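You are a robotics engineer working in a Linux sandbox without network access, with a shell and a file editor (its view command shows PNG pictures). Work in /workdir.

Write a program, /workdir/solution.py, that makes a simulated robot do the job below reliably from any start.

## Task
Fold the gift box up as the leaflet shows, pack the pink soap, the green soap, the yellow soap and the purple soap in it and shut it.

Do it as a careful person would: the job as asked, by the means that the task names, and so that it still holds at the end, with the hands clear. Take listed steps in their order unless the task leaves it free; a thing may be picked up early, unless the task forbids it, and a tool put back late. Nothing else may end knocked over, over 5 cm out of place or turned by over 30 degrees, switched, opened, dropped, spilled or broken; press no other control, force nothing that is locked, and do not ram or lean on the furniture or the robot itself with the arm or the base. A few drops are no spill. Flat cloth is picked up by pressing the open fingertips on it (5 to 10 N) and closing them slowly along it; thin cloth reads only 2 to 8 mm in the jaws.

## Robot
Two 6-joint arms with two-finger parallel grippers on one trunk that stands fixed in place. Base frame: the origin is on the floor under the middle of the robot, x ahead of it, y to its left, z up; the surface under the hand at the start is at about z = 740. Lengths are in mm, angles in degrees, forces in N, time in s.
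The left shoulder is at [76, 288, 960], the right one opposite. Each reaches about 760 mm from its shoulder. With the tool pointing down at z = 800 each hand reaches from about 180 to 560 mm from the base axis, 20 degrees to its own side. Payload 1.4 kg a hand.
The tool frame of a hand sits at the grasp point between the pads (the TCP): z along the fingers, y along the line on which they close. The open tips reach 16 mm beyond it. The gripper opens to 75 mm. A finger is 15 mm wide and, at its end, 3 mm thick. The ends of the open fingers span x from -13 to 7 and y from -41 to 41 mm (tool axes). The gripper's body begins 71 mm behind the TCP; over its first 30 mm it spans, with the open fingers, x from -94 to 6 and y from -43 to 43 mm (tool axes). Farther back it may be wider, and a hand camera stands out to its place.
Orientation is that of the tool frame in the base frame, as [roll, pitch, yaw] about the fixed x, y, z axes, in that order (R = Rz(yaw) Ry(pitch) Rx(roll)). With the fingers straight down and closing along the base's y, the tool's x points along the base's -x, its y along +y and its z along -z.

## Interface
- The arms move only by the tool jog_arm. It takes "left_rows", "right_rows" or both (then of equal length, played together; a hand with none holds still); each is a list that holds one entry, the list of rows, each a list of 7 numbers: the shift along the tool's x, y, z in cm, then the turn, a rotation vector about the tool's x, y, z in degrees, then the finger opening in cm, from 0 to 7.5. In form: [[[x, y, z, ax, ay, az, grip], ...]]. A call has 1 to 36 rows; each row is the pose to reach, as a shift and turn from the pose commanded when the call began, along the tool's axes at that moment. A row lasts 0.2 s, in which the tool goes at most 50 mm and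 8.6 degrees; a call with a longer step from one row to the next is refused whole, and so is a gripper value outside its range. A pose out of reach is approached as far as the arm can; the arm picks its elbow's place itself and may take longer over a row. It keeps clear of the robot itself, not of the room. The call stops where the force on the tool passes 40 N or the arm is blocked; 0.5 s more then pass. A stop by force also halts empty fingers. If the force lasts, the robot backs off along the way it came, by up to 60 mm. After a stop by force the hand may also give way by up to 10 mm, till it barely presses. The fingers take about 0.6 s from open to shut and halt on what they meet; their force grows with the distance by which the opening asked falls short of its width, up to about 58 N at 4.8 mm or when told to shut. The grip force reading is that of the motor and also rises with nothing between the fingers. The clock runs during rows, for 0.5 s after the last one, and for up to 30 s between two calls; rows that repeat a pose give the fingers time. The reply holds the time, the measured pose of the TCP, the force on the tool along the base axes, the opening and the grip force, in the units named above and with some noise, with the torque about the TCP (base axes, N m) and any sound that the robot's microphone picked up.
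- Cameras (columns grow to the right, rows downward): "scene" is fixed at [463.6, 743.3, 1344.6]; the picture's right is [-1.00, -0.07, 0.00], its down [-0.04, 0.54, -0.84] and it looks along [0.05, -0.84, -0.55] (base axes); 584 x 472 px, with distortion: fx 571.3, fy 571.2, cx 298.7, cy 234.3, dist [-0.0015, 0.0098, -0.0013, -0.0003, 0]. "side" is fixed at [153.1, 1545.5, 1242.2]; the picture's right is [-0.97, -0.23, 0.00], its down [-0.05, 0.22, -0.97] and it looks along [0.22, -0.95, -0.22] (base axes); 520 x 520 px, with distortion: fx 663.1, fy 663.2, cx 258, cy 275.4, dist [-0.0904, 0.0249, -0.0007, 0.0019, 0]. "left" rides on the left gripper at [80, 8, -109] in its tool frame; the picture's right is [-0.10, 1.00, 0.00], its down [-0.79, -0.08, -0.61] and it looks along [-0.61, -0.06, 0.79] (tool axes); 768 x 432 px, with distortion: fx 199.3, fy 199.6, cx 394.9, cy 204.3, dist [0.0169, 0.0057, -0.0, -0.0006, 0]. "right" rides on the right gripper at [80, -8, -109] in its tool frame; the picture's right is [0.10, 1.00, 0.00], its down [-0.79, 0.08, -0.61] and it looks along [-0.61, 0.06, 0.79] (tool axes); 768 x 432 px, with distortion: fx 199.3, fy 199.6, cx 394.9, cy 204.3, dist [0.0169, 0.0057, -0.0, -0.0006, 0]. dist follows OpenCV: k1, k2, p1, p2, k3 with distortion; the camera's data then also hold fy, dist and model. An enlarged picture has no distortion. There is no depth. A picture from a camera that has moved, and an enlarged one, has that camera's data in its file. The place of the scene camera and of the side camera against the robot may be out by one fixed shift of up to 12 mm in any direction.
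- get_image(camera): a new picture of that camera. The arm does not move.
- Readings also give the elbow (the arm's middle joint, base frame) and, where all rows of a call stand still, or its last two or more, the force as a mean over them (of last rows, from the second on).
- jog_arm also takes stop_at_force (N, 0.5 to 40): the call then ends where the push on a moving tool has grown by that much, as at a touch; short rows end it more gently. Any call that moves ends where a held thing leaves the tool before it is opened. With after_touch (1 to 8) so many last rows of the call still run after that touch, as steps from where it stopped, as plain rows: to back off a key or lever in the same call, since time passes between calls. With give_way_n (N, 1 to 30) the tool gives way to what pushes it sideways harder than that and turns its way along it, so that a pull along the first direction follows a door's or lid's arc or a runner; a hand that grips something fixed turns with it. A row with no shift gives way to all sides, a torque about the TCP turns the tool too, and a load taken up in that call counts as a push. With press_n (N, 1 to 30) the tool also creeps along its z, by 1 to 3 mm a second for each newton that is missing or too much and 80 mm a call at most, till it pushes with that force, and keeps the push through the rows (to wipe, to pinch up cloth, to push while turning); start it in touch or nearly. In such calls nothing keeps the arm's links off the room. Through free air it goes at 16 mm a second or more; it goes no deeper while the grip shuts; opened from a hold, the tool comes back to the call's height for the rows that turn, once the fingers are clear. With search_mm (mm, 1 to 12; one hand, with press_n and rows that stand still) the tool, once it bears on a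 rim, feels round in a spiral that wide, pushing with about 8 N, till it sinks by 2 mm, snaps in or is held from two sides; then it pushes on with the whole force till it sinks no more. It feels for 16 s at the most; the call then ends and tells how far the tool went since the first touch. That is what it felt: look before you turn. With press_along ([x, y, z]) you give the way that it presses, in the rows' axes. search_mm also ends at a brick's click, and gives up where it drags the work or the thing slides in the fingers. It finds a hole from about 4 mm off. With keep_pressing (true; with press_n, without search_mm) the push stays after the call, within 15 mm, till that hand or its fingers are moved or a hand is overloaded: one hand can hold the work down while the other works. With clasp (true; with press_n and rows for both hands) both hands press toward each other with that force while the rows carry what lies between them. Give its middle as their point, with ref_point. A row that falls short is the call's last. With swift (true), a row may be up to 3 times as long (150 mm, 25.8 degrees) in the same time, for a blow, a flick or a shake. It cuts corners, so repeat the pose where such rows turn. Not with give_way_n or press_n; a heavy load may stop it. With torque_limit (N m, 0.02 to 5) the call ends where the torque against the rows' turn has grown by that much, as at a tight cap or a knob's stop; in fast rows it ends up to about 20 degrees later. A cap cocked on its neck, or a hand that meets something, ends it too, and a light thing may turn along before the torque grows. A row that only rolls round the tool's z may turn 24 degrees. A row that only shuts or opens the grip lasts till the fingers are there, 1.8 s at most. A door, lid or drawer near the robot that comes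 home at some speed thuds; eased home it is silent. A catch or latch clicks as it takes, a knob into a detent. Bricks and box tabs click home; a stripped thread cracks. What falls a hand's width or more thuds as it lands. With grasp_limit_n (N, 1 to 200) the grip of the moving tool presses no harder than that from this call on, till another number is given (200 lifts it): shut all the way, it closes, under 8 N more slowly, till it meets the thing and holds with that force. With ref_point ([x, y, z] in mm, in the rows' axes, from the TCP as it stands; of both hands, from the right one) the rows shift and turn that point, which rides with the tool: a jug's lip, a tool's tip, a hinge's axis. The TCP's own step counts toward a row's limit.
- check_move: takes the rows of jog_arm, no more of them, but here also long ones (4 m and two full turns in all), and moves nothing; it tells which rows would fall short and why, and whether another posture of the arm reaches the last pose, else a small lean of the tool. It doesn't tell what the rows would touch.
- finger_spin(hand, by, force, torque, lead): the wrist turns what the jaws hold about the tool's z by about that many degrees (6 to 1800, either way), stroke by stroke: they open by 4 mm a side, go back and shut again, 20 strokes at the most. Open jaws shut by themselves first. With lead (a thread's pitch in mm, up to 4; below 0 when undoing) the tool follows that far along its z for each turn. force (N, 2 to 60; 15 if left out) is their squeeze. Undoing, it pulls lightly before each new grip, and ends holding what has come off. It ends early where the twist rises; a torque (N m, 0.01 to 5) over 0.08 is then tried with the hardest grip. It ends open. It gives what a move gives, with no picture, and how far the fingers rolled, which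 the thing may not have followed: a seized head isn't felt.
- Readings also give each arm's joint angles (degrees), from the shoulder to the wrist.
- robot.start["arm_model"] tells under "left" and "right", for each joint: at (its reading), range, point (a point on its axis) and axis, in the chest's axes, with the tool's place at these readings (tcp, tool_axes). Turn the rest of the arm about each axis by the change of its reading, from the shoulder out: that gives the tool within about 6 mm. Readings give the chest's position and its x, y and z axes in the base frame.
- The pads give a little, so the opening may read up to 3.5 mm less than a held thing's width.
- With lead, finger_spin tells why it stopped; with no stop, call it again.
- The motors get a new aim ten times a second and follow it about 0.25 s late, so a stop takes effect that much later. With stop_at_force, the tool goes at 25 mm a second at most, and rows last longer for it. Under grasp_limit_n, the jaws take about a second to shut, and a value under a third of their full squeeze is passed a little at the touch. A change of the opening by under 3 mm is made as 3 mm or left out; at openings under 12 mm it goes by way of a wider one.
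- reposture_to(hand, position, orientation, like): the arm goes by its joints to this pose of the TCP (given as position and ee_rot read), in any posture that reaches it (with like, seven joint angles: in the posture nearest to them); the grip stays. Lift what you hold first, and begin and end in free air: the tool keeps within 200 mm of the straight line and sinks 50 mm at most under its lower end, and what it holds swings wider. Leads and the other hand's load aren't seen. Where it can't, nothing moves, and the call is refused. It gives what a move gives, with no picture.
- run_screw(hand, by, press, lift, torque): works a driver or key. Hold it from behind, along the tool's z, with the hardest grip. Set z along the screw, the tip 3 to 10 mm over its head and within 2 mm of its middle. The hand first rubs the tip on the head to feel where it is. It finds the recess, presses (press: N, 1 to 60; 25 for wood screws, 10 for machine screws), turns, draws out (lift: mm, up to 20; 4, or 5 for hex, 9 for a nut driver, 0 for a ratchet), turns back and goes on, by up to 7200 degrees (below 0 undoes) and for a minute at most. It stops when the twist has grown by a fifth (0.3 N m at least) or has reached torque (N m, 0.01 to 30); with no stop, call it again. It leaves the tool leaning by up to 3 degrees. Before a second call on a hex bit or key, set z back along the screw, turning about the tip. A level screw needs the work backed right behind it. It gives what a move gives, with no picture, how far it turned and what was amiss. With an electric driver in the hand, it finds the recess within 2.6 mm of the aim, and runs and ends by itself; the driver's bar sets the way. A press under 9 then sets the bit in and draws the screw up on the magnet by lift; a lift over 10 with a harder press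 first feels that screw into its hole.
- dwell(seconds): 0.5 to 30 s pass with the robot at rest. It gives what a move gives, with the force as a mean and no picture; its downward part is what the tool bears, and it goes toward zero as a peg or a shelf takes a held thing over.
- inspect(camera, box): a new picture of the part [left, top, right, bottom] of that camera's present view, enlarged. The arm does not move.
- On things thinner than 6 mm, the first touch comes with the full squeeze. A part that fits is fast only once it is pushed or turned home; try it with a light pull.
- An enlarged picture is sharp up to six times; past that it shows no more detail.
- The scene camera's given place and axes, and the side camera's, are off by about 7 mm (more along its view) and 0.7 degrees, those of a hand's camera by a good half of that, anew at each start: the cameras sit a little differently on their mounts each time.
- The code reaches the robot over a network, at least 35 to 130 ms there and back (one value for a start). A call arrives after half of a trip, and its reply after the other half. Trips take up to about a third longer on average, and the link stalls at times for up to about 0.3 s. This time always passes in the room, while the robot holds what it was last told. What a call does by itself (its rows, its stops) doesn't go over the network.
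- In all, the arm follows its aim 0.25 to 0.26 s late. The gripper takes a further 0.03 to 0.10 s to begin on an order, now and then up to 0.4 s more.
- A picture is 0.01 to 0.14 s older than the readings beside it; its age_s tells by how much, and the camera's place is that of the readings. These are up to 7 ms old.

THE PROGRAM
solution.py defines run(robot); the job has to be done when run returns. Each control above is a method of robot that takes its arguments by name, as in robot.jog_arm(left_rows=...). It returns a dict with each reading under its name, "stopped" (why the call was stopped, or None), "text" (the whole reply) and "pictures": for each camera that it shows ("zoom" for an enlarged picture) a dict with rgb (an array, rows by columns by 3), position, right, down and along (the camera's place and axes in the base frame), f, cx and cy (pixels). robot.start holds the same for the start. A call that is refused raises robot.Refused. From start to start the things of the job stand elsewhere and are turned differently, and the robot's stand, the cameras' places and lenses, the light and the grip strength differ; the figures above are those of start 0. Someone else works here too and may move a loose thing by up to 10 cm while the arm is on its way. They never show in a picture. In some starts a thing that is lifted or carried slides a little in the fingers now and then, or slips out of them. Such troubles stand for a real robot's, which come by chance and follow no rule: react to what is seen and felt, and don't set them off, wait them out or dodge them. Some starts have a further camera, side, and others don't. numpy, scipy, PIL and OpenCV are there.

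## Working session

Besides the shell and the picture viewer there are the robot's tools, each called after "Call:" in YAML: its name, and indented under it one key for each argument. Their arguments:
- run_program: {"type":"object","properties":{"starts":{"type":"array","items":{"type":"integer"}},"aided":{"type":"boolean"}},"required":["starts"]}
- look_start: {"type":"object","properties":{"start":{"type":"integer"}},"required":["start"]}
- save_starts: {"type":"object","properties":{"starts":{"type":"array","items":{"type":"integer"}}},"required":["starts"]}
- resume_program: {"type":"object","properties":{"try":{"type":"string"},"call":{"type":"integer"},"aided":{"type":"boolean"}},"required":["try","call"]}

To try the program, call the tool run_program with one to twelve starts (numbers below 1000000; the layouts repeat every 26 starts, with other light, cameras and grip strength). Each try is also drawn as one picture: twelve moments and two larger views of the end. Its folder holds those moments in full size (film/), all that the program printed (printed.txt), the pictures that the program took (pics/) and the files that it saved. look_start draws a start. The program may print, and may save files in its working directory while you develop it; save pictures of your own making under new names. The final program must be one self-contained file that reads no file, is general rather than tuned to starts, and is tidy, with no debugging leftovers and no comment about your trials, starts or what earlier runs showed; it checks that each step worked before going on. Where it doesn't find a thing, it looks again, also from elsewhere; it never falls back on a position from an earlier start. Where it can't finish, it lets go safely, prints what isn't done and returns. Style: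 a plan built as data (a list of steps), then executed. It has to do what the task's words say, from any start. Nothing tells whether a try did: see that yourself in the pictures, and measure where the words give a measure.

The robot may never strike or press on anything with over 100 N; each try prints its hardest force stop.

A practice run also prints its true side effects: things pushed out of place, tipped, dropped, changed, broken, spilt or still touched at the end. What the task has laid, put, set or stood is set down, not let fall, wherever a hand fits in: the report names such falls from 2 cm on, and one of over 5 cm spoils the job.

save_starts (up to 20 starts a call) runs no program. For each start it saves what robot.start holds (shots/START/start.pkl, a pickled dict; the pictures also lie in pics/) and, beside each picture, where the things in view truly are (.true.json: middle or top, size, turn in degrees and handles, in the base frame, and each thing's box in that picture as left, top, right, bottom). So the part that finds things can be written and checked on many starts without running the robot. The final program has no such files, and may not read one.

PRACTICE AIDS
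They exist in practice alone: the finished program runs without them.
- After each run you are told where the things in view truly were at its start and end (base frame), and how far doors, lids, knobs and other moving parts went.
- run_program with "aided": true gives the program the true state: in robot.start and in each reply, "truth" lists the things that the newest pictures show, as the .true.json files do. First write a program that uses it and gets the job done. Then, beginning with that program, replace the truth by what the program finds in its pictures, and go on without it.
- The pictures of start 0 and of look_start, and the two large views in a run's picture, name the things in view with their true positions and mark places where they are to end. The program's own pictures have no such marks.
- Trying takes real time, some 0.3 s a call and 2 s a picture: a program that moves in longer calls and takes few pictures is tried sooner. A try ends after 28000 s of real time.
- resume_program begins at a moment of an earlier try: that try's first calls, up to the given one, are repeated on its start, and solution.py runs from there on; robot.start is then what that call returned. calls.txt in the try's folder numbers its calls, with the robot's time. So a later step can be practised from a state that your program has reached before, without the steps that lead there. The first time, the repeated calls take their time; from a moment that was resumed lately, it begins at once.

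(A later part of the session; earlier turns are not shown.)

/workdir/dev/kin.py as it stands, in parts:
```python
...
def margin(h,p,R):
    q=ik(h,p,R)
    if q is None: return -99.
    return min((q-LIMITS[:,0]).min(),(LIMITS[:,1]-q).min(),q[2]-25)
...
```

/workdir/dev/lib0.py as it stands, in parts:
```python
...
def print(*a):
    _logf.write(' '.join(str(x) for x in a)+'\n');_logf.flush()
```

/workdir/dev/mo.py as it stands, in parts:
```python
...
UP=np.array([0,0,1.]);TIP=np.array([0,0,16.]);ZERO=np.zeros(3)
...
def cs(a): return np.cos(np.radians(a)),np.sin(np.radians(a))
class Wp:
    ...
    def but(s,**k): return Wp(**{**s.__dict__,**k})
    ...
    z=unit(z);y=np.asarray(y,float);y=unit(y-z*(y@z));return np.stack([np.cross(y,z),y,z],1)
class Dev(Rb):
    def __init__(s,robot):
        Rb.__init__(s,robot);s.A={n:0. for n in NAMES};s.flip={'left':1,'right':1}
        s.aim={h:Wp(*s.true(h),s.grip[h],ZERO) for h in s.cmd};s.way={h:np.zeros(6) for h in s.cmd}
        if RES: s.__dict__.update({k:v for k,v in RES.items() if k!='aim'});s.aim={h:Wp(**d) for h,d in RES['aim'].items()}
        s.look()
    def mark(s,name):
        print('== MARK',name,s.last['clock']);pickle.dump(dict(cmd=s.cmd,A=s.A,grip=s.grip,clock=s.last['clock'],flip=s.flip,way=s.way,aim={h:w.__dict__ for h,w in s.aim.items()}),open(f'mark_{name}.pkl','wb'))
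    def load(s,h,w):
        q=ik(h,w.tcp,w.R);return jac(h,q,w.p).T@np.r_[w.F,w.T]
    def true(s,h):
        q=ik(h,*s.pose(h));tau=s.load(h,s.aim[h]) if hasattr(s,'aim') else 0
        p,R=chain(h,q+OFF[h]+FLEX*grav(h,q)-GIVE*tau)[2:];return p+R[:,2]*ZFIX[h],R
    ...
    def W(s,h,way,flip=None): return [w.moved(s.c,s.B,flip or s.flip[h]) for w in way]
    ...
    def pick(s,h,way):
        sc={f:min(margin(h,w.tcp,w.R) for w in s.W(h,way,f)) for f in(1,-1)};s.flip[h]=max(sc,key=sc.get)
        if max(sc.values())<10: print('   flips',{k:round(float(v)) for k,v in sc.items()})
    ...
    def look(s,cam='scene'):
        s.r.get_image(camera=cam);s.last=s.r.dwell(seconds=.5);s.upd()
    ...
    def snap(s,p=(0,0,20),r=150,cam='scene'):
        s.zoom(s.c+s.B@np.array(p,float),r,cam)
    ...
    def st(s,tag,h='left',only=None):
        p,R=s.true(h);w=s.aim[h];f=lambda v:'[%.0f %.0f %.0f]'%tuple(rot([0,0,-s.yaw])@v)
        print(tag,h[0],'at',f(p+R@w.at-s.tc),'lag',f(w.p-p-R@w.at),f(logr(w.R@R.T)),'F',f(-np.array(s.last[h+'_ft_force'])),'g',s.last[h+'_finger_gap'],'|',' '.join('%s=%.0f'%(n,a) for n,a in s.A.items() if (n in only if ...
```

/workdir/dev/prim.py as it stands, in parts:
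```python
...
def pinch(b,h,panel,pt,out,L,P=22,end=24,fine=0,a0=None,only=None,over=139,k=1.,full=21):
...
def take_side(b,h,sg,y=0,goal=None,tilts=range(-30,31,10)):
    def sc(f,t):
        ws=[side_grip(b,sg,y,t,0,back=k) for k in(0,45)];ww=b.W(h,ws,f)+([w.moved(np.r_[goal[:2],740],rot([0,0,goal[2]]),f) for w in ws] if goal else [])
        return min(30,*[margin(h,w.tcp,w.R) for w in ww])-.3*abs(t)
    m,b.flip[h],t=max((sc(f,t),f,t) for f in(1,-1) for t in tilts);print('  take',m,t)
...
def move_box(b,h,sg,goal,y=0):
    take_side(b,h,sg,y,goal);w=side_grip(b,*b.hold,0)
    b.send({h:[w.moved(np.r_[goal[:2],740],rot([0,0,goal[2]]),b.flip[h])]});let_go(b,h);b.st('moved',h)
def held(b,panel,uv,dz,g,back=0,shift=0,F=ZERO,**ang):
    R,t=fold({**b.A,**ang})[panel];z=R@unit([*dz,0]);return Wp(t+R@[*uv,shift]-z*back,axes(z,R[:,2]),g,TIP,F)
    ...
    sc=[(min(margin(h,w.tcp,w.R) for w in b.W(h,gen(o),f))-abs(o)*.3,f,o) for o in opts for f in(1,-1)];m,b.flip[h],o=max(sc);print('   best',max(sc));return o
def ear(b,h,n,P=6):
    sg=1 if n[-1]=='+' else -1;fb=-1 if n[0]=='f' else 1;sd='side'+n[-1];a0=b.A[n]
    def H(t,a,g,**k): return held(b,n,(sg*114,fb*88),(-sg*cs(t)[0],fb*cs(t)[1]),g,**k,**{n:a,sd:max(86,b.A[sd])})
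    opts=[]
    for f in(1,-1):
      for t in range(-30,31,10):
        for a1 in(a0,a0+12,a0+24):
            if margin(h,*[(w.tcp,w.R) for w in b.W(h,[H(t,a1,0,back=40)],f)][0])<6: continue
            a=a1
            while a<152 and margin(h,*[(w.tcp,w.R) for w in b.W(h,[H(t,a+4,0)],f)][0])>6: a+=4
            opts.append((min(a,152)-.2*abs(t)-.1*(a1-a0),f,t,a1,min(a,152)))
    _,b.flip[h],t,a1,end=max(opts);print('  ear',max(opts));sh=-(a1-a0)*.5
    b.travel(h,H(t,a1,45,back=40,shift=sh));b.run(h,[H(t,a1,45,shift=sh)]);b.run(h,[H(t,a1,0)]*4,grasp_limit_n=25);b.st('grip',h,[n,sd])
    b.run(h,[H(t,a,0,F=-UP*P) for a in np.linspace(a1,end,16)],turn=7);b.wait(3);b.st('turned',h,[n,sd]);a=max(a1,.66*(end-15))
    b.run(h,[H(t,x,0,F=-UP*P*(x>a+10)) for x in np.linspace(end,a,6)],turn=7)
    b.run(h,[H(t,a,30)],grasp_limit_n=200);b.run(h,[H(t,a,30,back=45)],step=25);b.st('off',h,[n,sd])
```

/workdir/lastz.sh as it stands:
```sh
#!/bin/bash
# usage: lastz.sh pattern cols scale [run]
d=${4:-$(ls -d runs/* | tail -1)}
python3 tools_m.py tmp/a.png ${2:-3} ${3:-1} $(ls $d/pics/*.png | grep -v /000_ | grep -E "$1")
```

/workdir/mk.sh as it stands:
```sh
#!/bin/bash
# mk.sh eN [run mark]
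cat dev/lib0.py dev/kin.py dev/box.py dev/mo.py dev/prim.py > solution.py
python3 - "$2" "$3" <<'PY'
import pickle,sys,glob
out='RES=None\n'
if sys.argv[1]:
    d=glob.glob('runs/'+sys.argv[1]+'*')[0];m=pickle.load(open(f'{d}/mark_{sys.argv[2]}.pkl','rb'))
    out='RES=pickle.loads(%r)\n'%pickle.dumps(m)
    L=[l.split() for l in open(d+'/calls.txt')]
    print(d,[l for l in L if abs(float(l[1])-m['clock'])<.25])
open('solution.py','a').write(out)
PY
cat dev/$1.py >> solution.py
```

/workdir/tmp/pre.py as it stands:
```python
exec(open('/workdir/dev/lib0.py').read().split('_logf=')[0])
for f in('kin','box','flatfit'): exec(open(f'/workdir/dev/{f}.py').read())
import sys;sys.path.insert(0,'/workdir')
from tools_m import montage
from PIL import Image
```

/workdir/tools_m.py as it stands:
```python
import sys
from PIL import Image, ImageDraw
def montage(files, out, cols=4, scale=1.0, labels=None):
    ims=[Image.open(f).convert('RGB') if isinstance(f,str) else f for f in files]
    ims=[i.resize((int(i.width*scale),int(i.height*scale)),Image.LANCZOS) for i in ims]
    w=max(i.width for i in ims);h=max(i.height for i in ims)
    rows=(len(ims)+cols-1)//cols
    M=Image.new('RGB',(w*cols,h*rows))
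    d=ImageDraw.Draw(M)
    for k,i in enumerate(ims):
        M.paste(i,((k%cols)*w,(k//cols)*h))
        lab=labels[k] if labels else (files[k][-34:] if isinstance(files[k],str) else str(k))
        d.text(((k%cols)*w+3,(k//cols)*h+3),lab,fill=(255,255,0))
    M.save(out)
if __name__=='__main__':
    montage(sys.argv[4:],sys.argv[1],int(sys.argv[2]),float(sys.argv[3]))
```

Call:
resume_program:
  try: "029_start22"
  call: 39
  aided: true

```text
start 22: the program ran to its end; ended at 169 s after 58 calls; force stops 0; side effects: none; picture: runs/032_start22/film.png
truly, at the start (base frame, mm): gift box middle [401.0, 130.0, 741.0], turned -90.0 degrees; soap middle [421.0, -88.0, 754.0], turned 79.0 degrees; gift box inside top [403.0, 130.0, 743.0], turned -90.0 degrees; soap middle [488.0, -101.0, 754.0], turned 119.0 degrees; soap middle [554.0, -113.0, 754.0], turned 159.0 degrees; soap middle [621.0, -126.0, 754.0], turned -161.0 degrees; gift box front wall middle [316.0, 130.0, 741.0], turned to -0.0 degrees (shut 90.0, open 0.0); gift box left front ear middle [314.0, 241.0, 741.0], turned to -0.0 degrees (shut 90.0, open 0.0); gift box left side middle [402.0, 241.0, 741.0], turned to -0.0 degrees (shut 90.0, open 0.0); gift box wall top middle [288.0, 130.0, 741.0], turned to -0.0 degrees (shut 90.0, open 0.0); gift box inner wall middle [261.0, 130.0, 741.0], turned to -0.0 degrees (shut 90.0, open 0.0); gift box back wall middle [487.0, 130.0, 741.0], turned to -0.0 degrees (shut 90.0, open 0.0); gift box left back ear middle [487.0, 240.0, 741.0], turned to 0.0 degrees (shut 90.0, open 0.0); gift box right front ear middle [314.0, 20.0, 741.0], turned to -0.0 degrees (shut 90.0, open 0.0); gift box right side middle [401.0, 19.0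, 741.0], turned to -0.0 degrees (shut 90.0, open 0.0); soap tray middle [521.0, -107.0, 745.0], turned -101.0 degrees
truly, at the end (base frame, mm): gift box middle [382.0, 156.0, 742.0], turned -91.0 degrees; soap middle [421.0, -88.0, 754.0], turned 79.0 degrees; gift box inside top [384.0, 156.0, 743.0], turned -91.0 degrees; soap middle [488.0, -101.0, 754.0], turned 119.0 degrees; soap middle [554.0, -113.0, 754.0], turned 159.0 degrees; soap middle [621.0, -126.0, 754.0], turned -161.0 degrees; gift box left front ear middle [296.0, 248.0, 765.0], turned to 0.2 degrees (shut 90.0, open 0.0); gift box left side middle [384.0, 247.0, 765.0], turned to 78.7 degrees (shut 90.0, open 0.0); gift box wall top middle [269.0, 158.0, 742.0], turned to 0.0 degrees (shut 90.0, open 0.0); gift box front wall middle [297.0, 157.0, 742.0], turned to 0.2 degrees (shut 90.0, open 0.0); gift box inner wall middle [242.0, 158.0, 742.0], turned to 0.0 degrees (shut 90.0, open 0.0); gift box right front ear middle [294.0, 66.0, 765.0], turned to 0.1 degrees (shut 90.0, open 0.0); gift box left back ear middle [469.0, 246.0, 765.0], turned to 0.2 degrees (shut 90.0, open 0.0); gift box right side middle [381.0, 65.0, 765.0], turned to 78.4 degrees (shut 90.0, open 0.0); gift box back wall middle [468.0, 155.0, 742.0], turned to -0.2 degrees (shut 90.0, open 0.0); wing nut middle [511.0, -450.0, 758.0], turned 180.0 degrees
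truly, parts that move: gift box front wall turns from 90 (shut) to 0 (open) degrees: -0 at the start, -0 to 0.2 on the way, 0.2 at the end; gift box left front ear turns from 90 (shut) to 0 (open) degrees: -0 at the start, -0 to 0.2 on the way, 0.2 at the end; gift box left side turns from 90 (shut) to 0 (open) degrees: -0 at the start, -0 to 88.1 on the way, 78.7 at the end; gift box wall top turns from 90 (shut) to 0 (open) degrees: -0 at the start, -0 to -0 on the way, 0 at the end; gift box inner wall turns from 90 (shut) to 0 (open) degrees: -0 at the start, -0 to -0 on the way, 0 at the end; gift box back wall turns from 90 (shut) to 0 (open) degrees: -0 at the start, -0.2 to -0 on the way, -0.2 at the end; gift box left back ear turns from 90 (shut) to 0 (open) degrees: 0 at the start, 0 to 0.2 on the way, 0.2 at the end; gift box right front ear turns from 90 (shut) to 0 (open) degrees: -0 at the start, -9 to 0.1 on the way, 0.1 at the end
```

```bash
cd /workdir; d=$(ls -d runs/* | tail -1); cat $d/log.txt; ./lastz.sh zoom 3 0.8
```

```text
leaned l at [62 -2 -2] lag [1 2 5] [2 1 -2] F [-5 1 -28] g 52.8 | side+=8 | 401 118 -90 
off l at [69 -3 67] lag [-0 0 1] [0 0 0] F [1 1 1] g 74.8 | side+=8 | 401 118 -90 
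leaned l at [66 -3 -2] lag [1 3 5] [1 0 -1] F [-5 0 -28] g 59.2 | side+=42 | 401 122 -90 
off l at [72 -2 67] lag [-1 0 1] [0 0 0] F [1 1 0] g 75.0 | side+=19 | 401 122 -90 
leaned l at [62 -4 -3] lag [1 4 5] [2 1 -1] F [-6 2 -28] g 58.0 | side+=59 | 401 124 -90 
off l at [67 -3 68] lag [0 1 -0] [0 0 0] F [1 1 1] g 75.0 | side+=30 | 401 124 -90 
leaned l at [62 -3 1] lag [-4 2 2] [2 3 -2] F [-5 1 -27] g 14.8 | side+=140 | 401 124 -89 
off l at [64 -2 64] lag [-1 -0 4] [0 0 0] F [-0 1 -0] g 75.0 | side+=79 | 401 124 -89 
  take 30.0 0
took l at [-90 -2 26] lag [0 1 1] [0 0 -0] F [-0 -4 0] g 2.0 | side+=78 side-=88 | 400 122 -90 
moved l at [-93 -1 78] lag [-0 -1 -2] [-0 0 0] F [1 0 1] g 29.8 | side+=78 side-=79 | 382 156 -91 
== MARK sides 162.6
  ear (143.6, 1, -30, 24.2, 152)
TEXT left hand out of reach, approached as far as the arm can: row 25 (row 25: the arm would meet the robot's body; short by 4.0 mm and 5.0 degrees)
STOP NoneTraceback (most recent call last):
  File "/workdir/tools_m.py", line 16, in <module>
    montage(sys.argv[4:],sys.argv[1],int(sys.argv[2]),float(sys.argv[3]))
    ~~~~~~~^^^^^^^^^^^^^^^^^^^^^^^^^^^^^^^^^^^^^^^^^^^^^^^^^^^^^^^^^^^^^^
  File "/workdir/tools_m.py", line 6, in montage
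    w=max(i.width for i in ims);h=max(i.height for i in ims)
ValueError: max() iterable argument is empty
```

```bash
cd /workdir; python3 - <<'E'
s=open('dev/mo.py').read()
s=s.replace("class Dev(Rb):","""HULL=np.array([(x,y,z) for x,w,z in((105,25,-85),(105,25,-135),(-94,55,-71),(8,55,-71),(-90,40,-200),(0,40,-200)) for y in(-w,w)])
def fit(h,w):
    return min(margin(h,w.tcp,w.R),((HULL@w.R.T+w.tcp)[:,0].min()-170)/2)
class Dev(Rb):""").replace("min(margin(h,w.tcp,w.R) for w in s.W(h,way,f))","min(fit(h,w) for w in s.W(h,way,f))")
open('dev/mo.py','w').write(s)
s=open('dev/prim.py').read()
s=s.replace("margin(h,*[(w.tcp,w.R) for w in b.W(h,[H(t,a1,0,back=40)],f)][0])","fit(h,b.W(h,[H(t,a1,0,back=40)],f)[0])").replace("margin(h,*[(w.tcp,w.R) for w in b.W(h,[H(t,a+4,0)],f)][0])","fit(h,b.W(h,[H(t,a+4,0)],f)[0])").replace("margin(h,w.tcp,w.R)","fit(h,w)")
open('dev/prim.py','w').write(s)
E
cat > dev/e8.py <<'E'
def run(robot):
    b=Dev(robot);h='left';c0=b.c
    for goal,ns in(((385,160,-90),('bear-','bear+')),((450,160,-90),('fear-','fear+'))):
        if np.linalg.norm(b.c[:2]-goal[:2])>15: move_box(b,h,-1,goal);b.look()
        for n in ns:
            for k in range(2):
                if b.A[n]<78: ear(b,h,n);b.look()
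    move_box(b,h,-1,(440,130,-90));b.look()
    b.mark('ears');b.snap()
    for k in range(4):
        a=b.A['top']+b.A['inner']
        if a>70: break
        pinch(b,h,'inner',(0,-115,0),(0,-1,0),48.5,P=25,a0=a,only=['front','top','inner'],k=1.4,over=150)
    b.mark('inner');b.snap()
E
./mk.sh e8 032 sides
```

```text
runs/032_start22 [['96', '162.6', 's', 'dwell']]
```

Call:
resume_program:
  try: "032_start22"
  call: 96
  aided: true

```text
start 22: the program ran to its end; ended at 341 s after 71 calls; force stops 0; side effects: face cloth was pushed out of place; picture: runs/033_start22/film.png
truly, at the start (base frame, mm): gift box middle [401.0, 130.0, 741.0], turned -90.0 degrees; soap middle [421.0, -88.0, 754.0], turned 79.0 degrees; gift box inside top [403.0, 130.0, 743.0], turned -90.0 degrees; soap middle [488.0, -101.0, 754.0], turned 119.0 degrees; soap middle [554.0, -113.0, 754.0], turned 159.0 degrees; soap middle [621.0, -126.0, 754.0], turned -161.0 degrees; gift box front wall middle [316.0, 130.0, 741.0], turned to -0.0 degrees (shut 90.0, open 0.0); gift box left front ear middle [314.0, 241.0, 741.0], turned to -0.0 degrees (shut 90.0, open 0.0); gift box left side middle [402.0, 241.0, 741.0], turned to -0.0 degrees (shut 90.0, open 0.0); gift box wall top middle [288.0, 130.0, 741.0], turned to -0.0 degrees (shut 90.0, open 0.0); gift box inner wall middle [261.0, 130.0, 741.0], turned to -0.0 degrees (shut 90.0, open 0.0); gift box back wall middle [487.0, 130.0, 741.0], turned to -0.0 degrees (shut 90.0, open 0.0); gift box left back ear middle [487.0, 240.0, 741.0], turned to 0.0 degrees (shut 90.0, open 0.0); gift box right front ear middle [314.0, 20.0, 741.0], turned to -0.0 degrees (shut 90.0, open 0.0); gift box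 right side middle [401.0, 19.0, 741.0], turned to -0.0 degrees (shut 90.0, open 0.0); soap tray middle [521.0, -107.0, 745.0], turned -101.0 degrees
truly, at the end (base frame, mm): gift box middle [497.0, 265.0, 742.0], turned -18.0 degrees; soap middle [421.0, -88.0, 754.0], turned 79.0 degrees; gift box inside top [498.0, 267.0, 743.0], turned -18.0 degrees; soap middle [488.0, -101.0, 754.0], turned 119.0 degrees; soap middle [554.0, -113.0, 754.0], turned 159.0 degrees; soap middle [621.0, -126.0, 754.0], turned -161.0 degrees; gift box left front ear middle [419.0, 225.0, 770.0], turned to 82.8 degrees (shut 90.0, open 0.0); gift box left side middle [410.0, 293.0, 765.0], turned to 79.3 degrees (shut 90.0, open 0.0); gift box front wall middle [471.0, 183.0, 742.0], turned to 0.5 degrees (shut 90.0, open 0.0); gift box wall top middle [462.0, 157.0, 742.0], turned to -0.0 degrees (shut 90.0, open 0.0); gift box inner wall middle [454.0, 132.0, 742.0], turned to -0.0 degrees (shut 90.0, open 0.0); gift box left back ear middle [455.0, 349.0, 770.0], turned to 70.9 degrees (shut 90.0, open 0.0); gift box right front ear middle [557.0, 154.0, 765.0], turned to 0.1 degrees (shut 90.0, open 0.0); gift box right side middle [584.0, 237.0, 765.0], turned to 78.1 degrees (shut 90.0, open 0.0); gift box back wall middle [523.0, 346.0, 742.0], turned to -0.1 degrees (shut 90.0, open 0.0); gift box right back ear middle [585.0, 313.0, 770.0], turned to 58.3 degrees (shut 90.0, open 0.0)
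truly, parts that move: gift box front wall turns from 90 (shut) to 0 (open) degrees: -0 at the start, -0 to 1.4 on the way, 0.5 at the end; gift box left front ear turns from 90 (shut) to 0 (open) degrees: -0 at the start, -2.9 to 144.5 on the way, 82.8 at the end; gift box left side turns from 90 (shut) to 0 (open) degrees: -0 at the start, -0 to 88.3 on the way, 79.3 at the end; gift box wall top turns from 90 (shut) to 0 (open) degrees: -0 at the start, -0 to -0 on the way, -0 at the end; gift box inner wall turns from 90 (shut) to 0 (open) degrees: -0 at the start, -0 to -0 on the way, -0 at the end; gift box back wall turns from 90 (shut) to 0 (open) degrees: -0 at the start, -0.6 to 2.4 on the way, -0.1 at the end; gift box left back ear turns from 90 (shut) to 0 (open) degrees: 0 at the start, 0 to 132.2 on the way, 70.9 at the end; gift box right front ear turns from 90 (shut) to 0 (open) degrees: -0 at the start, -9 to 0.1 on the way, 0.1 at the end
```

```bash
cd /workdir; d=$(ls -d runs/* | tail -1); cat $d/log.txt; ./lastz.sh zoom 3 0.8
```

```text
  ear (130.2, -1, -10, 0.2, 132.2)
grip l at [-92 86 25] lag [-1 1 4] [0 0 0] F [1 -0 -1] g 2.4 | side-=86 bear-=0 | 381 153 -92 
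turned l at [-62 36 27] lag [-3 6 4] [1 0 -0] F [-2 0 -6] g 2.4 | side-=86 bear-=124 | 369 165 -100 
off l at [-52 70 76] lag [-1 -1 -1] [-0 -0 0] F [1 2 2] g 29.8 | side-=79 bear-=69 | 372 170 -100 
  ear (152.0, 1, 0, 69.3, 152)
grip l at [-59 66 28] lag [-2 5 3] [1 0 -0] F [1 1 -1] g 2.4 | side-=80 bear-=70 | 370 170 -100 1
turned l at [-61 30 25] lag [1 6 5] [2 -0 -1] F [-1 2 -6] g 2.4 | side-=83 bear-=132 | 355 204 -120 2
off l at [-60 68 75] lag [1 -2 1] [-0 0 -0] F [-1 1 1] g 30.4 | side-=79 bear-=71 | 353 203 -120 
  ear (118.4, 1, -10, 0.4, 120.4)
grip l at [90 85 25] lag [1 3 4] [0 -0 0] F [0 1 0] g 2.4 | side+=86 bear+=-2 | 352 205 -119 1
turned l at [56 48 27] lag [4 4 4] [1 -0 -0] F [1 -2 -7] g 2.4 | side+=87 bear+=104 | 323 198 -104 
off l at [58 80 77] lag [-0 -1 -1] [-0 0 0] F [-0 1 1] g 29.6 | side+=79 bear+=51 | 323 193 -103 
  ear (152.0, -1, 0, 51.3, 152)
grip l at [60 74 27] lag [2 4 4] [1 -0 0] F [0 2 0] g 2.4 | side+=84 bear+=55 | 328 195 -108 1
turned l at [57 38 25] lag [4 5 5] [1 -1 1] F [0 -0 -6] g 2.4 | side+=84 bear+=117 | 276 157 -71 
off l at [63 76 77] lag [-1 -2 -1] [0 0 -0] F [-5 -3 1] g 30.4 | side+=79 bear+=58 | 276 156 -72 
  take -8.829384898456667 -10
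took l at [-90 -2 25] lag [0 3 2] [0 -0 -0] F [-0 -1 0] g 2.0 | side+=79 side-=88 bear+=58 bear-=71 | 275 153 -73 
moved l at [-93 6 73] lag [-0 -0 -0] [-0 0 0] F [-1 -8 1] g 29.8 | side+=79 side-=79 bear+=58 bear-=71 | 445 155 -91 
  ear (108.2, -1, 20, 0.2, 112.2)
grip l at [-92 -90 27] lag [-1 4 2] [1 0 -0] F [1 1 -1] g 2.4 | side-=86 fear-=-1 | 445 152 -90 
turned l at [-88 -80 27] lag [-3 -1 4] [-1 2 1] F [-3 -0 -7] g 2.4 | side-=88 fear-=4 | 466 319 15 
off l at [-97 -64 71] lag [-1 -1 1] [-0 -0 -0] F [0 0 1] g 30.0 | side-=79 fear-=-1 | 498 254 -24 
  ear (152.0, 1, 0, -1.2, 152)
grip l at [-93 -90 25] lag [3 0 4] [0 -1 0] F [-1 1 1] g 2.4 | side-=86 fear-=-2 | 499 255 -24 
turned l at [-74 -31 25] lag [2 -3 4] [-1 -1 0] F [-1 -0 -5] g 2.4 | side-=87 fear-=144 | 496 265 -18 
off l at [-61 -61 76] lag [-2 -0 -0] [-0 0 0] F [-0 0 0] g 29.8 | side-=79 fear-=83 | 497 265 -18 
  ear (146.8, 1, -20, 12.1, 152)
UNREACHABLE left [547.3 135.8 825.1] [ 20.2  75.2  18.8  86.4 109.5  79.5]Traceback (most recent call last):
  File "/workdir/tools_m.py", line 16, in <module>
    montage(sys.argv[4:],sys.argv[1],int(sys.argv[2]),float(sys.argv[3]))
    ~~~~~~~^^^^^^^^^^^^^^^^^^^^^^^^^^^^^^^^^^^^^^^^^^^^^^^^^^^^^^^^^^^^^^
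  File "/workdir/tools_m.py", line 6, in montage
    w=max(i.width for i in ims);h=max(i.height for i in ims)
ValueError: max() iterable argument is empty
```

View /workdir/tmp/a.png

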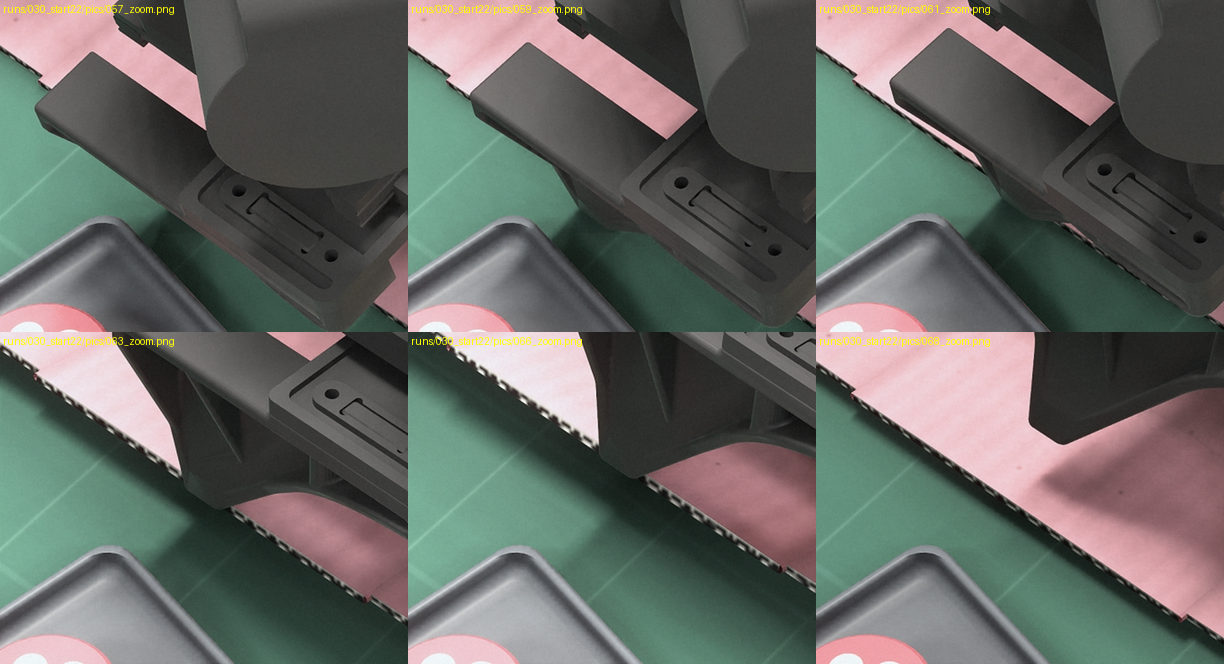

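```bash
cd /workdir
python3 - <<'E'
s=open('dev/prim.py').read()
s=s.replace("def ear(b,h,n,P=6):","def ear(b,h,n,P=6):")
s=s.replace("    def H(t,a,g,**k): return held(b,n,(sg*114,fb*88),(-sg*cs(t)[0],fb*cs(t)[1]),g,**k,**{n:a,sd:max(86,b.A[sd])})\n","""    def H(t,a,g,**k):
        w=held(b,n,(sg*110,fb*86),(-sg*cs(t)[0],fb*cs(t)[1]),g,**k,**{n:a,sd:84});return w.but(T=np.cross([sg*86.5,-fb*45,0]-w.p,w.F)/1000)
""")
s=s.replace("b.run(h,[H(t,a1,0)]*4,grasp_limit_n=25);b.st('grip',h,[n,sd])","b.run(h,[H(t,a1,0)]*4,grasp_limit_n=55);b.run(h,[H(t,a1,0,F=-UP*P),H(t,a1+20,0,F=-UP*P)]);b.st('grip',h,[n,sd]);y0=b.yaw")
s=s.replace("for a in np.linspace(a1,end,16)]","for a in np.linspace(a1+20,end,16)]")
s=s.replace("F=-UP*P*(x>a+10)) for x in np.linspace(end,a,6)]","F=-UP*P) for x in np.linspace(end,a,6)]+[H(t,a,0)]")
s=s.replace("b.st('off',h,[n,sd])","b.look();b.st('off',h,[n,sd])\n    if abs(b.yaw-y0)>15: raise SystemExit")
open('dev/prim.py','w').write(s)
E
./mk.sh e8 032 sides
```

```text
runs/032_start22 [['96', '162.6', 's', 'dwell']]
```

Call:
resume_program:
  try: "032_start22"
  call: 96
  aided: true

```text
start 22: the program ran to its end; ended at 219 s after 26 calls; force stops 0; side effects: none; picture: runs/034_start22/film.png
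truly, at the start (base frame, mm): gift box middle [401.0, 130.0, 741.0], turned -90.0 degrees; soap middle [421.0, -88.0, 754.0], turned 79.0 degrees; gift box inside top [403.0, 130.0, 743.0], turned -90.0 degrees; soap middle [488.0, -101.0, 754.0], turned 119.0 degrees; soap middle [554.0, -113.0, 754.0], turned 159.0 degrees; soap middle [621.0, -126.0, 754.0], turned -161.0 degrees; gift box front wall middle [316.0, 130.0, 741.0], turned to -0.0 degrees (shut 90.0, open 0.0); gift box left front ear middle [314.0, 241.0, 741.0], turned to -0.0 degrees (shut 90.0, open 0.0); gift box left side middle [402.0, 241.0, 741.0], turned to -0.0 degrees (shut 90.0, open 0.0); gift box wall top middle [288.0, 130.0, 741.0], turned to -0.0 degrees (shut 90.0, open 0.0); gift box inner wall middle [261.0, 130.0, 741.0], turned to -0.0 degrees (shut 90.0, open 0.0); gift box back wall middle [487.0, 130.0, 741.0], turned to -0.0 degrees (shut 90.0, open 0.0); gift box left back ear middle [487.0, 240.0, 741.0], turned to 0.0 degrees (shut 90.0, open 0.0); gift box right front ear middle [314.0, 20.0, 741.0], turned to -0.0 degrees (shut 90.0, open 0.0); gift box right side middle [401.0, 19.0, 741.0], turned to -0.0 degrees (shut 90.0, open 0.0); soap tray middle [521.0, -107.0, 745.0], turned -101.0 degrees
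truly, at the end (base frame, mm): gift box middle [352.0, 216.0, 742.0], turned -127.0 degrees; soap middle [421.0, -88.0, 754.0], turned 79.0 degrees; gift box inside top [353.0, 215.0, 743.0], turned -127.0 degrees; soap middle [488.0, -101.0, 754.0], turned 119.0 degrees; soap middle [554.0, -113.0, 754.0], turned 159.0 degrees; soap middle [621.0, -126.0, 754.0], turned -161.0 degrees; gift box left back ear middle [449.0, 228.0, 770.0], turned to 62.0 degrees (shut 90.0, open 0.0); gift box left side middle [406.0, 289.0, 765.0], turned to 79.0 degrees (shut 90.0, open 0.0); gift box back wall middle [421.0, 165.0, 742.0], turned to -0.0 degrees (shut 90.0, open 0.0); gift box left lid wing middle [547.0, 195.0, 742.0], turned to 0.3 degrees (shut 90.0, open 0.0); gift box lid middle [485.0, 117.0, 742.0], turned to 0.3 degrees (shut 90.0, open 0.0); gift box right back ear middle [366.0, 92.0, 765.0], turned to 0.1 degrees (shut 90.0, open 0.0); gift box left front ear middle [336.0, 341.0, 765.0], turned to 0.2 degrees (shut 90.0, open 0.0); gift box right side middle [297.0, 142.0, 765.0], turned to 78.1 degrees (shut 90.0, open 0.0); gift box front wall middle [283.0, 267.0, 742.0], turned to 1.0 degrees (shut 90.0, open 0.0); gift box lid flap middle [546.0, 71.0, 742.0], turned to 0.0 degrees (shut 90.0, open 0.0)
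truly, parts that move: gift box front wall turns from 90 (shut) to 0 (open) degrees: -0 at the start, -0 to 2.3 on the way, 1 at the end; gift box left front ear turns from 90 (shut) to 0 (open) degrees: -0 at the start, -0 to 0.2 on the way, 0.2 at the end; gift box left side turns from 90 (shut) to 0 (open) degrees: -0 at the start, -0 to 84.6 on the way, 79 at the end; gift box wall top turns from 90 (shut) to 0 (open) degrees: -0 at the start, -0 to -0 on the way, -0 at the end; gift box inner wall turns from 90 (shut) to 0 (open) degrees: -0 at the start, -0 to -0 on the way, 0 at the end; gift box back wall turns from 90 (shut) to 0 (open) degrees: -0 at the start, -0.5 to 1.2 on the way, -0 at the end; gift box left back ear turns from 90 (shut) to 0 (open) degrees: 0 at the start, 0 to 123.2 on the way, 62 at the end; gift box right front ear turns from 90 (shut) to 0 (open) degrees: -0 at the start, -0 to -0 on the way, -0 at the end
```

```bash
cd /workdir; d=$(ls -d runs/* | tail -1); cat $d/log.txt; ./lastz.sh zoom 3 0.8 2>/dev/null
```

```text
  ear (126.19999999999999, -1, -10, 0.2, 128.2)
grip l at [-81 82 25] lag [-1 2 1] [0 -0 -0] F [-1 -9 -4] g 2.0 | side-=84 bear-=20 | 381 155 -92 
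turned l at [-63 35 25] lag [-3 6 2] [1 -0 -0] F [-2 1 -7] g 2.0 | side-=85 bear-=123 | 375 162 -97 
off l at [-56 67 73] lag [1 -1 -1] [-0 0 0] F [0 1 1] g 30.0 | side-=79 bear-=70 | 378 167 -97 
  ear (152.0, 1, 0, 69.6, 152)
grip l at [-61 52 25] lag [-0 6 2] [2 -0 0] F [1 -3 -7] g 2.0 | side-=79 bear-=91 | 378 167 -97 1
turned l at [-60 38 25] lag [-7 4 1] [2 1 -1] F [-1 1 -6] g 2.0 | side-=79 bear-=115 | 344 217 -133 
off l at [-63 68 72] lag [0 -1 0] [-0 -0 0] F [-0 0 0] g 30.4 | side-=79 bear-=62 | 352 216 -127 
```

```bash
cd /workdir
cat tmp/map.py; python3 - <<'E'
import json,glob
for k in range(26):
    T={}
    for f in glob.glob(f'/workdir/shots/{k}/pics/*.true.json'):
        for t in json.load(open(f))['things']: T.setdefault(t['name'],t)
    b=T['gift box'];tr=T.get('soap tray',{})
    print(k,b['centre'][:2],b['yaw'],'tray',tr.get('centre',[0,0])[:2],tr.get('yaw'),[(n,t.get('centre',t.get('top'))[:2]) for n,t in T.items() if not n.startswith(('gift','soap'))and abs(t.get('centre',t.get('top'))[1])<560][:3])
E
```

```text
exec(open('/workdir/tmp/pre.py').read())
ims=[]
S=0.28
X,Y=np.meshgrid(np.arange(1000,100,-1/S),np.arange(650,-400,-1/S),indexing='ij')
P=np.stack([X,Y,np.full_like(X,741)],-1)
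px=lambda x,y:(int((650-y)*S),int((1000-x)*S))
for s in range(26):
    st=pickle.load(open(f'shots/{s}/start.pkl','rb'))
    out=np.zeros(X.shape+(3,),np.uint8)
    for cam in('side','right','left','scene'):
        pic=st['pictures'].get(cam)
        if pic is None: continue
        e,R=cam_pose(pic);C=(P-e)@R;u=project(pic,C).astype(np.float32);H,W=pic['rgb'].shape[:2]
        ok=(C[...,2]>0)&(u[...,0]>0)&(u[...,0]<W-1)&(u[...,1]>0)&(u[...,1]<H-1)&(np.hypot(C[...,0],C[...,1])<2.2*C[...,2])
        out[ok]=cv2.remap(pic['rgb'],u[...,0],u[...,1],cv2.INTER_LINEAR)[ok]
    out=(255*(out/255.)**.7).astype(np.uint8)
    for x in(200,400,600,800): cv2.line(out,px(x,650),px(x,-400),(255,255,0),1)
    for y in(-200,0,200,400): cv2.line(out,px(100,y),px(1000,y),(255,255,0) if y else (255,0,0),1)
    cv2.putText(out,str(s),(5,20),0,.7,(255,255,255),2)
    ims.append(out)
ims+=[ims[0]*0]*4
Image.fromarray(np.vstack([np.hstack(ims[i:i+5]) for i in range(0,15,5)])).save('tmp/a.png')
Image.fromarray(np.vstack([np.hstack(ims[i:i+5]) for i in range(15,30,5)])).save('tmp/b.png')
import json,glob
for s in range(26):
    T={}
    for f in glob.glob(f'shots/{s}/pics/*.true.json'):
        for t in json.load(open(f))['things']: T[t['name']]=t
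    b=T['gift box'];t=T['soap tray'];R=rot([0,0,t['yaw']])[:2,:2];c=np.array([[a*45,d*140] for a in(-1,1) for d in(-1,1)])@R.T+t['centre'][:2]
    print(s,b['centre'][:2],b['yaw'],'tray',t['centre'][:2],t['yaw'],'x',c[:,0].min().round(),c[:,0].max().round(),'ymax',c[:,1].max().round(),'at x',c[c[:,1].argmax(),0].round())
0 [457.0, 23.0] 77.0 tray [544.0, -183.0] 81.0 []
1 [432.0, 251.0] 0.0 tray [0, 0] None [('wing nut', [511.0, -400.0])]
2 [391.0, 85.0] -64.0 tray [0, 0] None []
3 [444.0, 163.0] 23.0 tray [358.0, -158.0] -89.0 []
4 [421.0, 198.0] 48.0 tray [317.0, -142.0] -33.0 []
5 [440.0, 179.0] -9.0 tray [378.0, -141.0] -111.0 []
6 [402.0, 166.0] 21.0 tray [383.0, -208.0] -9.0 [('wing nut', [511.0, -350.0])]
7 [490.0, 179.0] -90.0 tray [362.0, -121.0] 156.0 [('wing nut', [561.0, -300.0])]
8 [437.0, 77.0] -89.0 tray [345.0, -205.0] 87.0 [('wing nut', [511.0, -400.0])]
9 [417.0, 64.0] 5.0 tray [489.0, -218.0] 80.0 [('wing nut', [511.0, -400.0])]
10 [470.0, 127.0] 79.0 tray [0, 0] None []
11 [577.0, 180.0] 41.0 tray [0, 0] None []
12 [432.0, 240.0] -13.0 tray [0, 0] None [('wing nut', [511.0, -400.0])]
13 [454.0, 32.0] 5.0 tray [0, 0] None [('wing nut', [561.0, -350.0])]
14 [505.0, 203.0] 132.0 tray [0, 0] None []
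15 [499.0, 68.0] -8.0 tray [508.0, -236.0] 57.0 []
16 [532.0, 185.0] -67.0 tray [441.0, -133.0] 138.0 [('wing nut', [611.0, -300.0])]
17 [481.0, 248.0] 95.0 tray [0, 0] None []
18 [452.0, 226.0] 32.0 tray [0, 0] None [('wing nut', [561.0, -450.0])]
19 [477.0, 80.0] -42.0 tray [481.0, -189.0] -91.0 []
20 [494.0, 29.0] -27.0 tray [0, 0] None []
21 [415.0, 97.0] -96.0 tray [305.0, -183.0] 172.0 [('wing nut', [511.0, -350.0])]
22 [401.0, 130.0] -90.0 tray [521.0, -107.0] -101.0 []
23 [475.0, 98.0] 102.0 tray [0, 0] None []
24 [502.0, 113.0] -23.0 tray [512.0, -157.0] 83.0 [('wing nut', [561.0, -350.0])]
25 [475.0, 129.0] -21.0 tray [488.0, -184.0] -108.0 [('wing nut', [561.0, -400.0])]
```

```bash
cd /workdir; python3 tmp/map.py 2>&1 | tail -27 | cut -c1-120
```

```text
0 [457.0, 23.0] 77.0 tray [544.0, -183.0] 81.0 x 399.0 689.0 ymax -117.0 at x 413.0
Traceback (most recent call last):
  File "/workdir/tmp/map.py", line 29, in <module>
    b=T['gift box'];t=T['soap tray'];R=rot([0,0,t['yaw']])[:2,:2];c=np.array([[a*45,d*140] for a in(-1,1) for d in(-1,1)
                      ~^^^^^^^^^^^^^
KeyError: 'soap tray'
```

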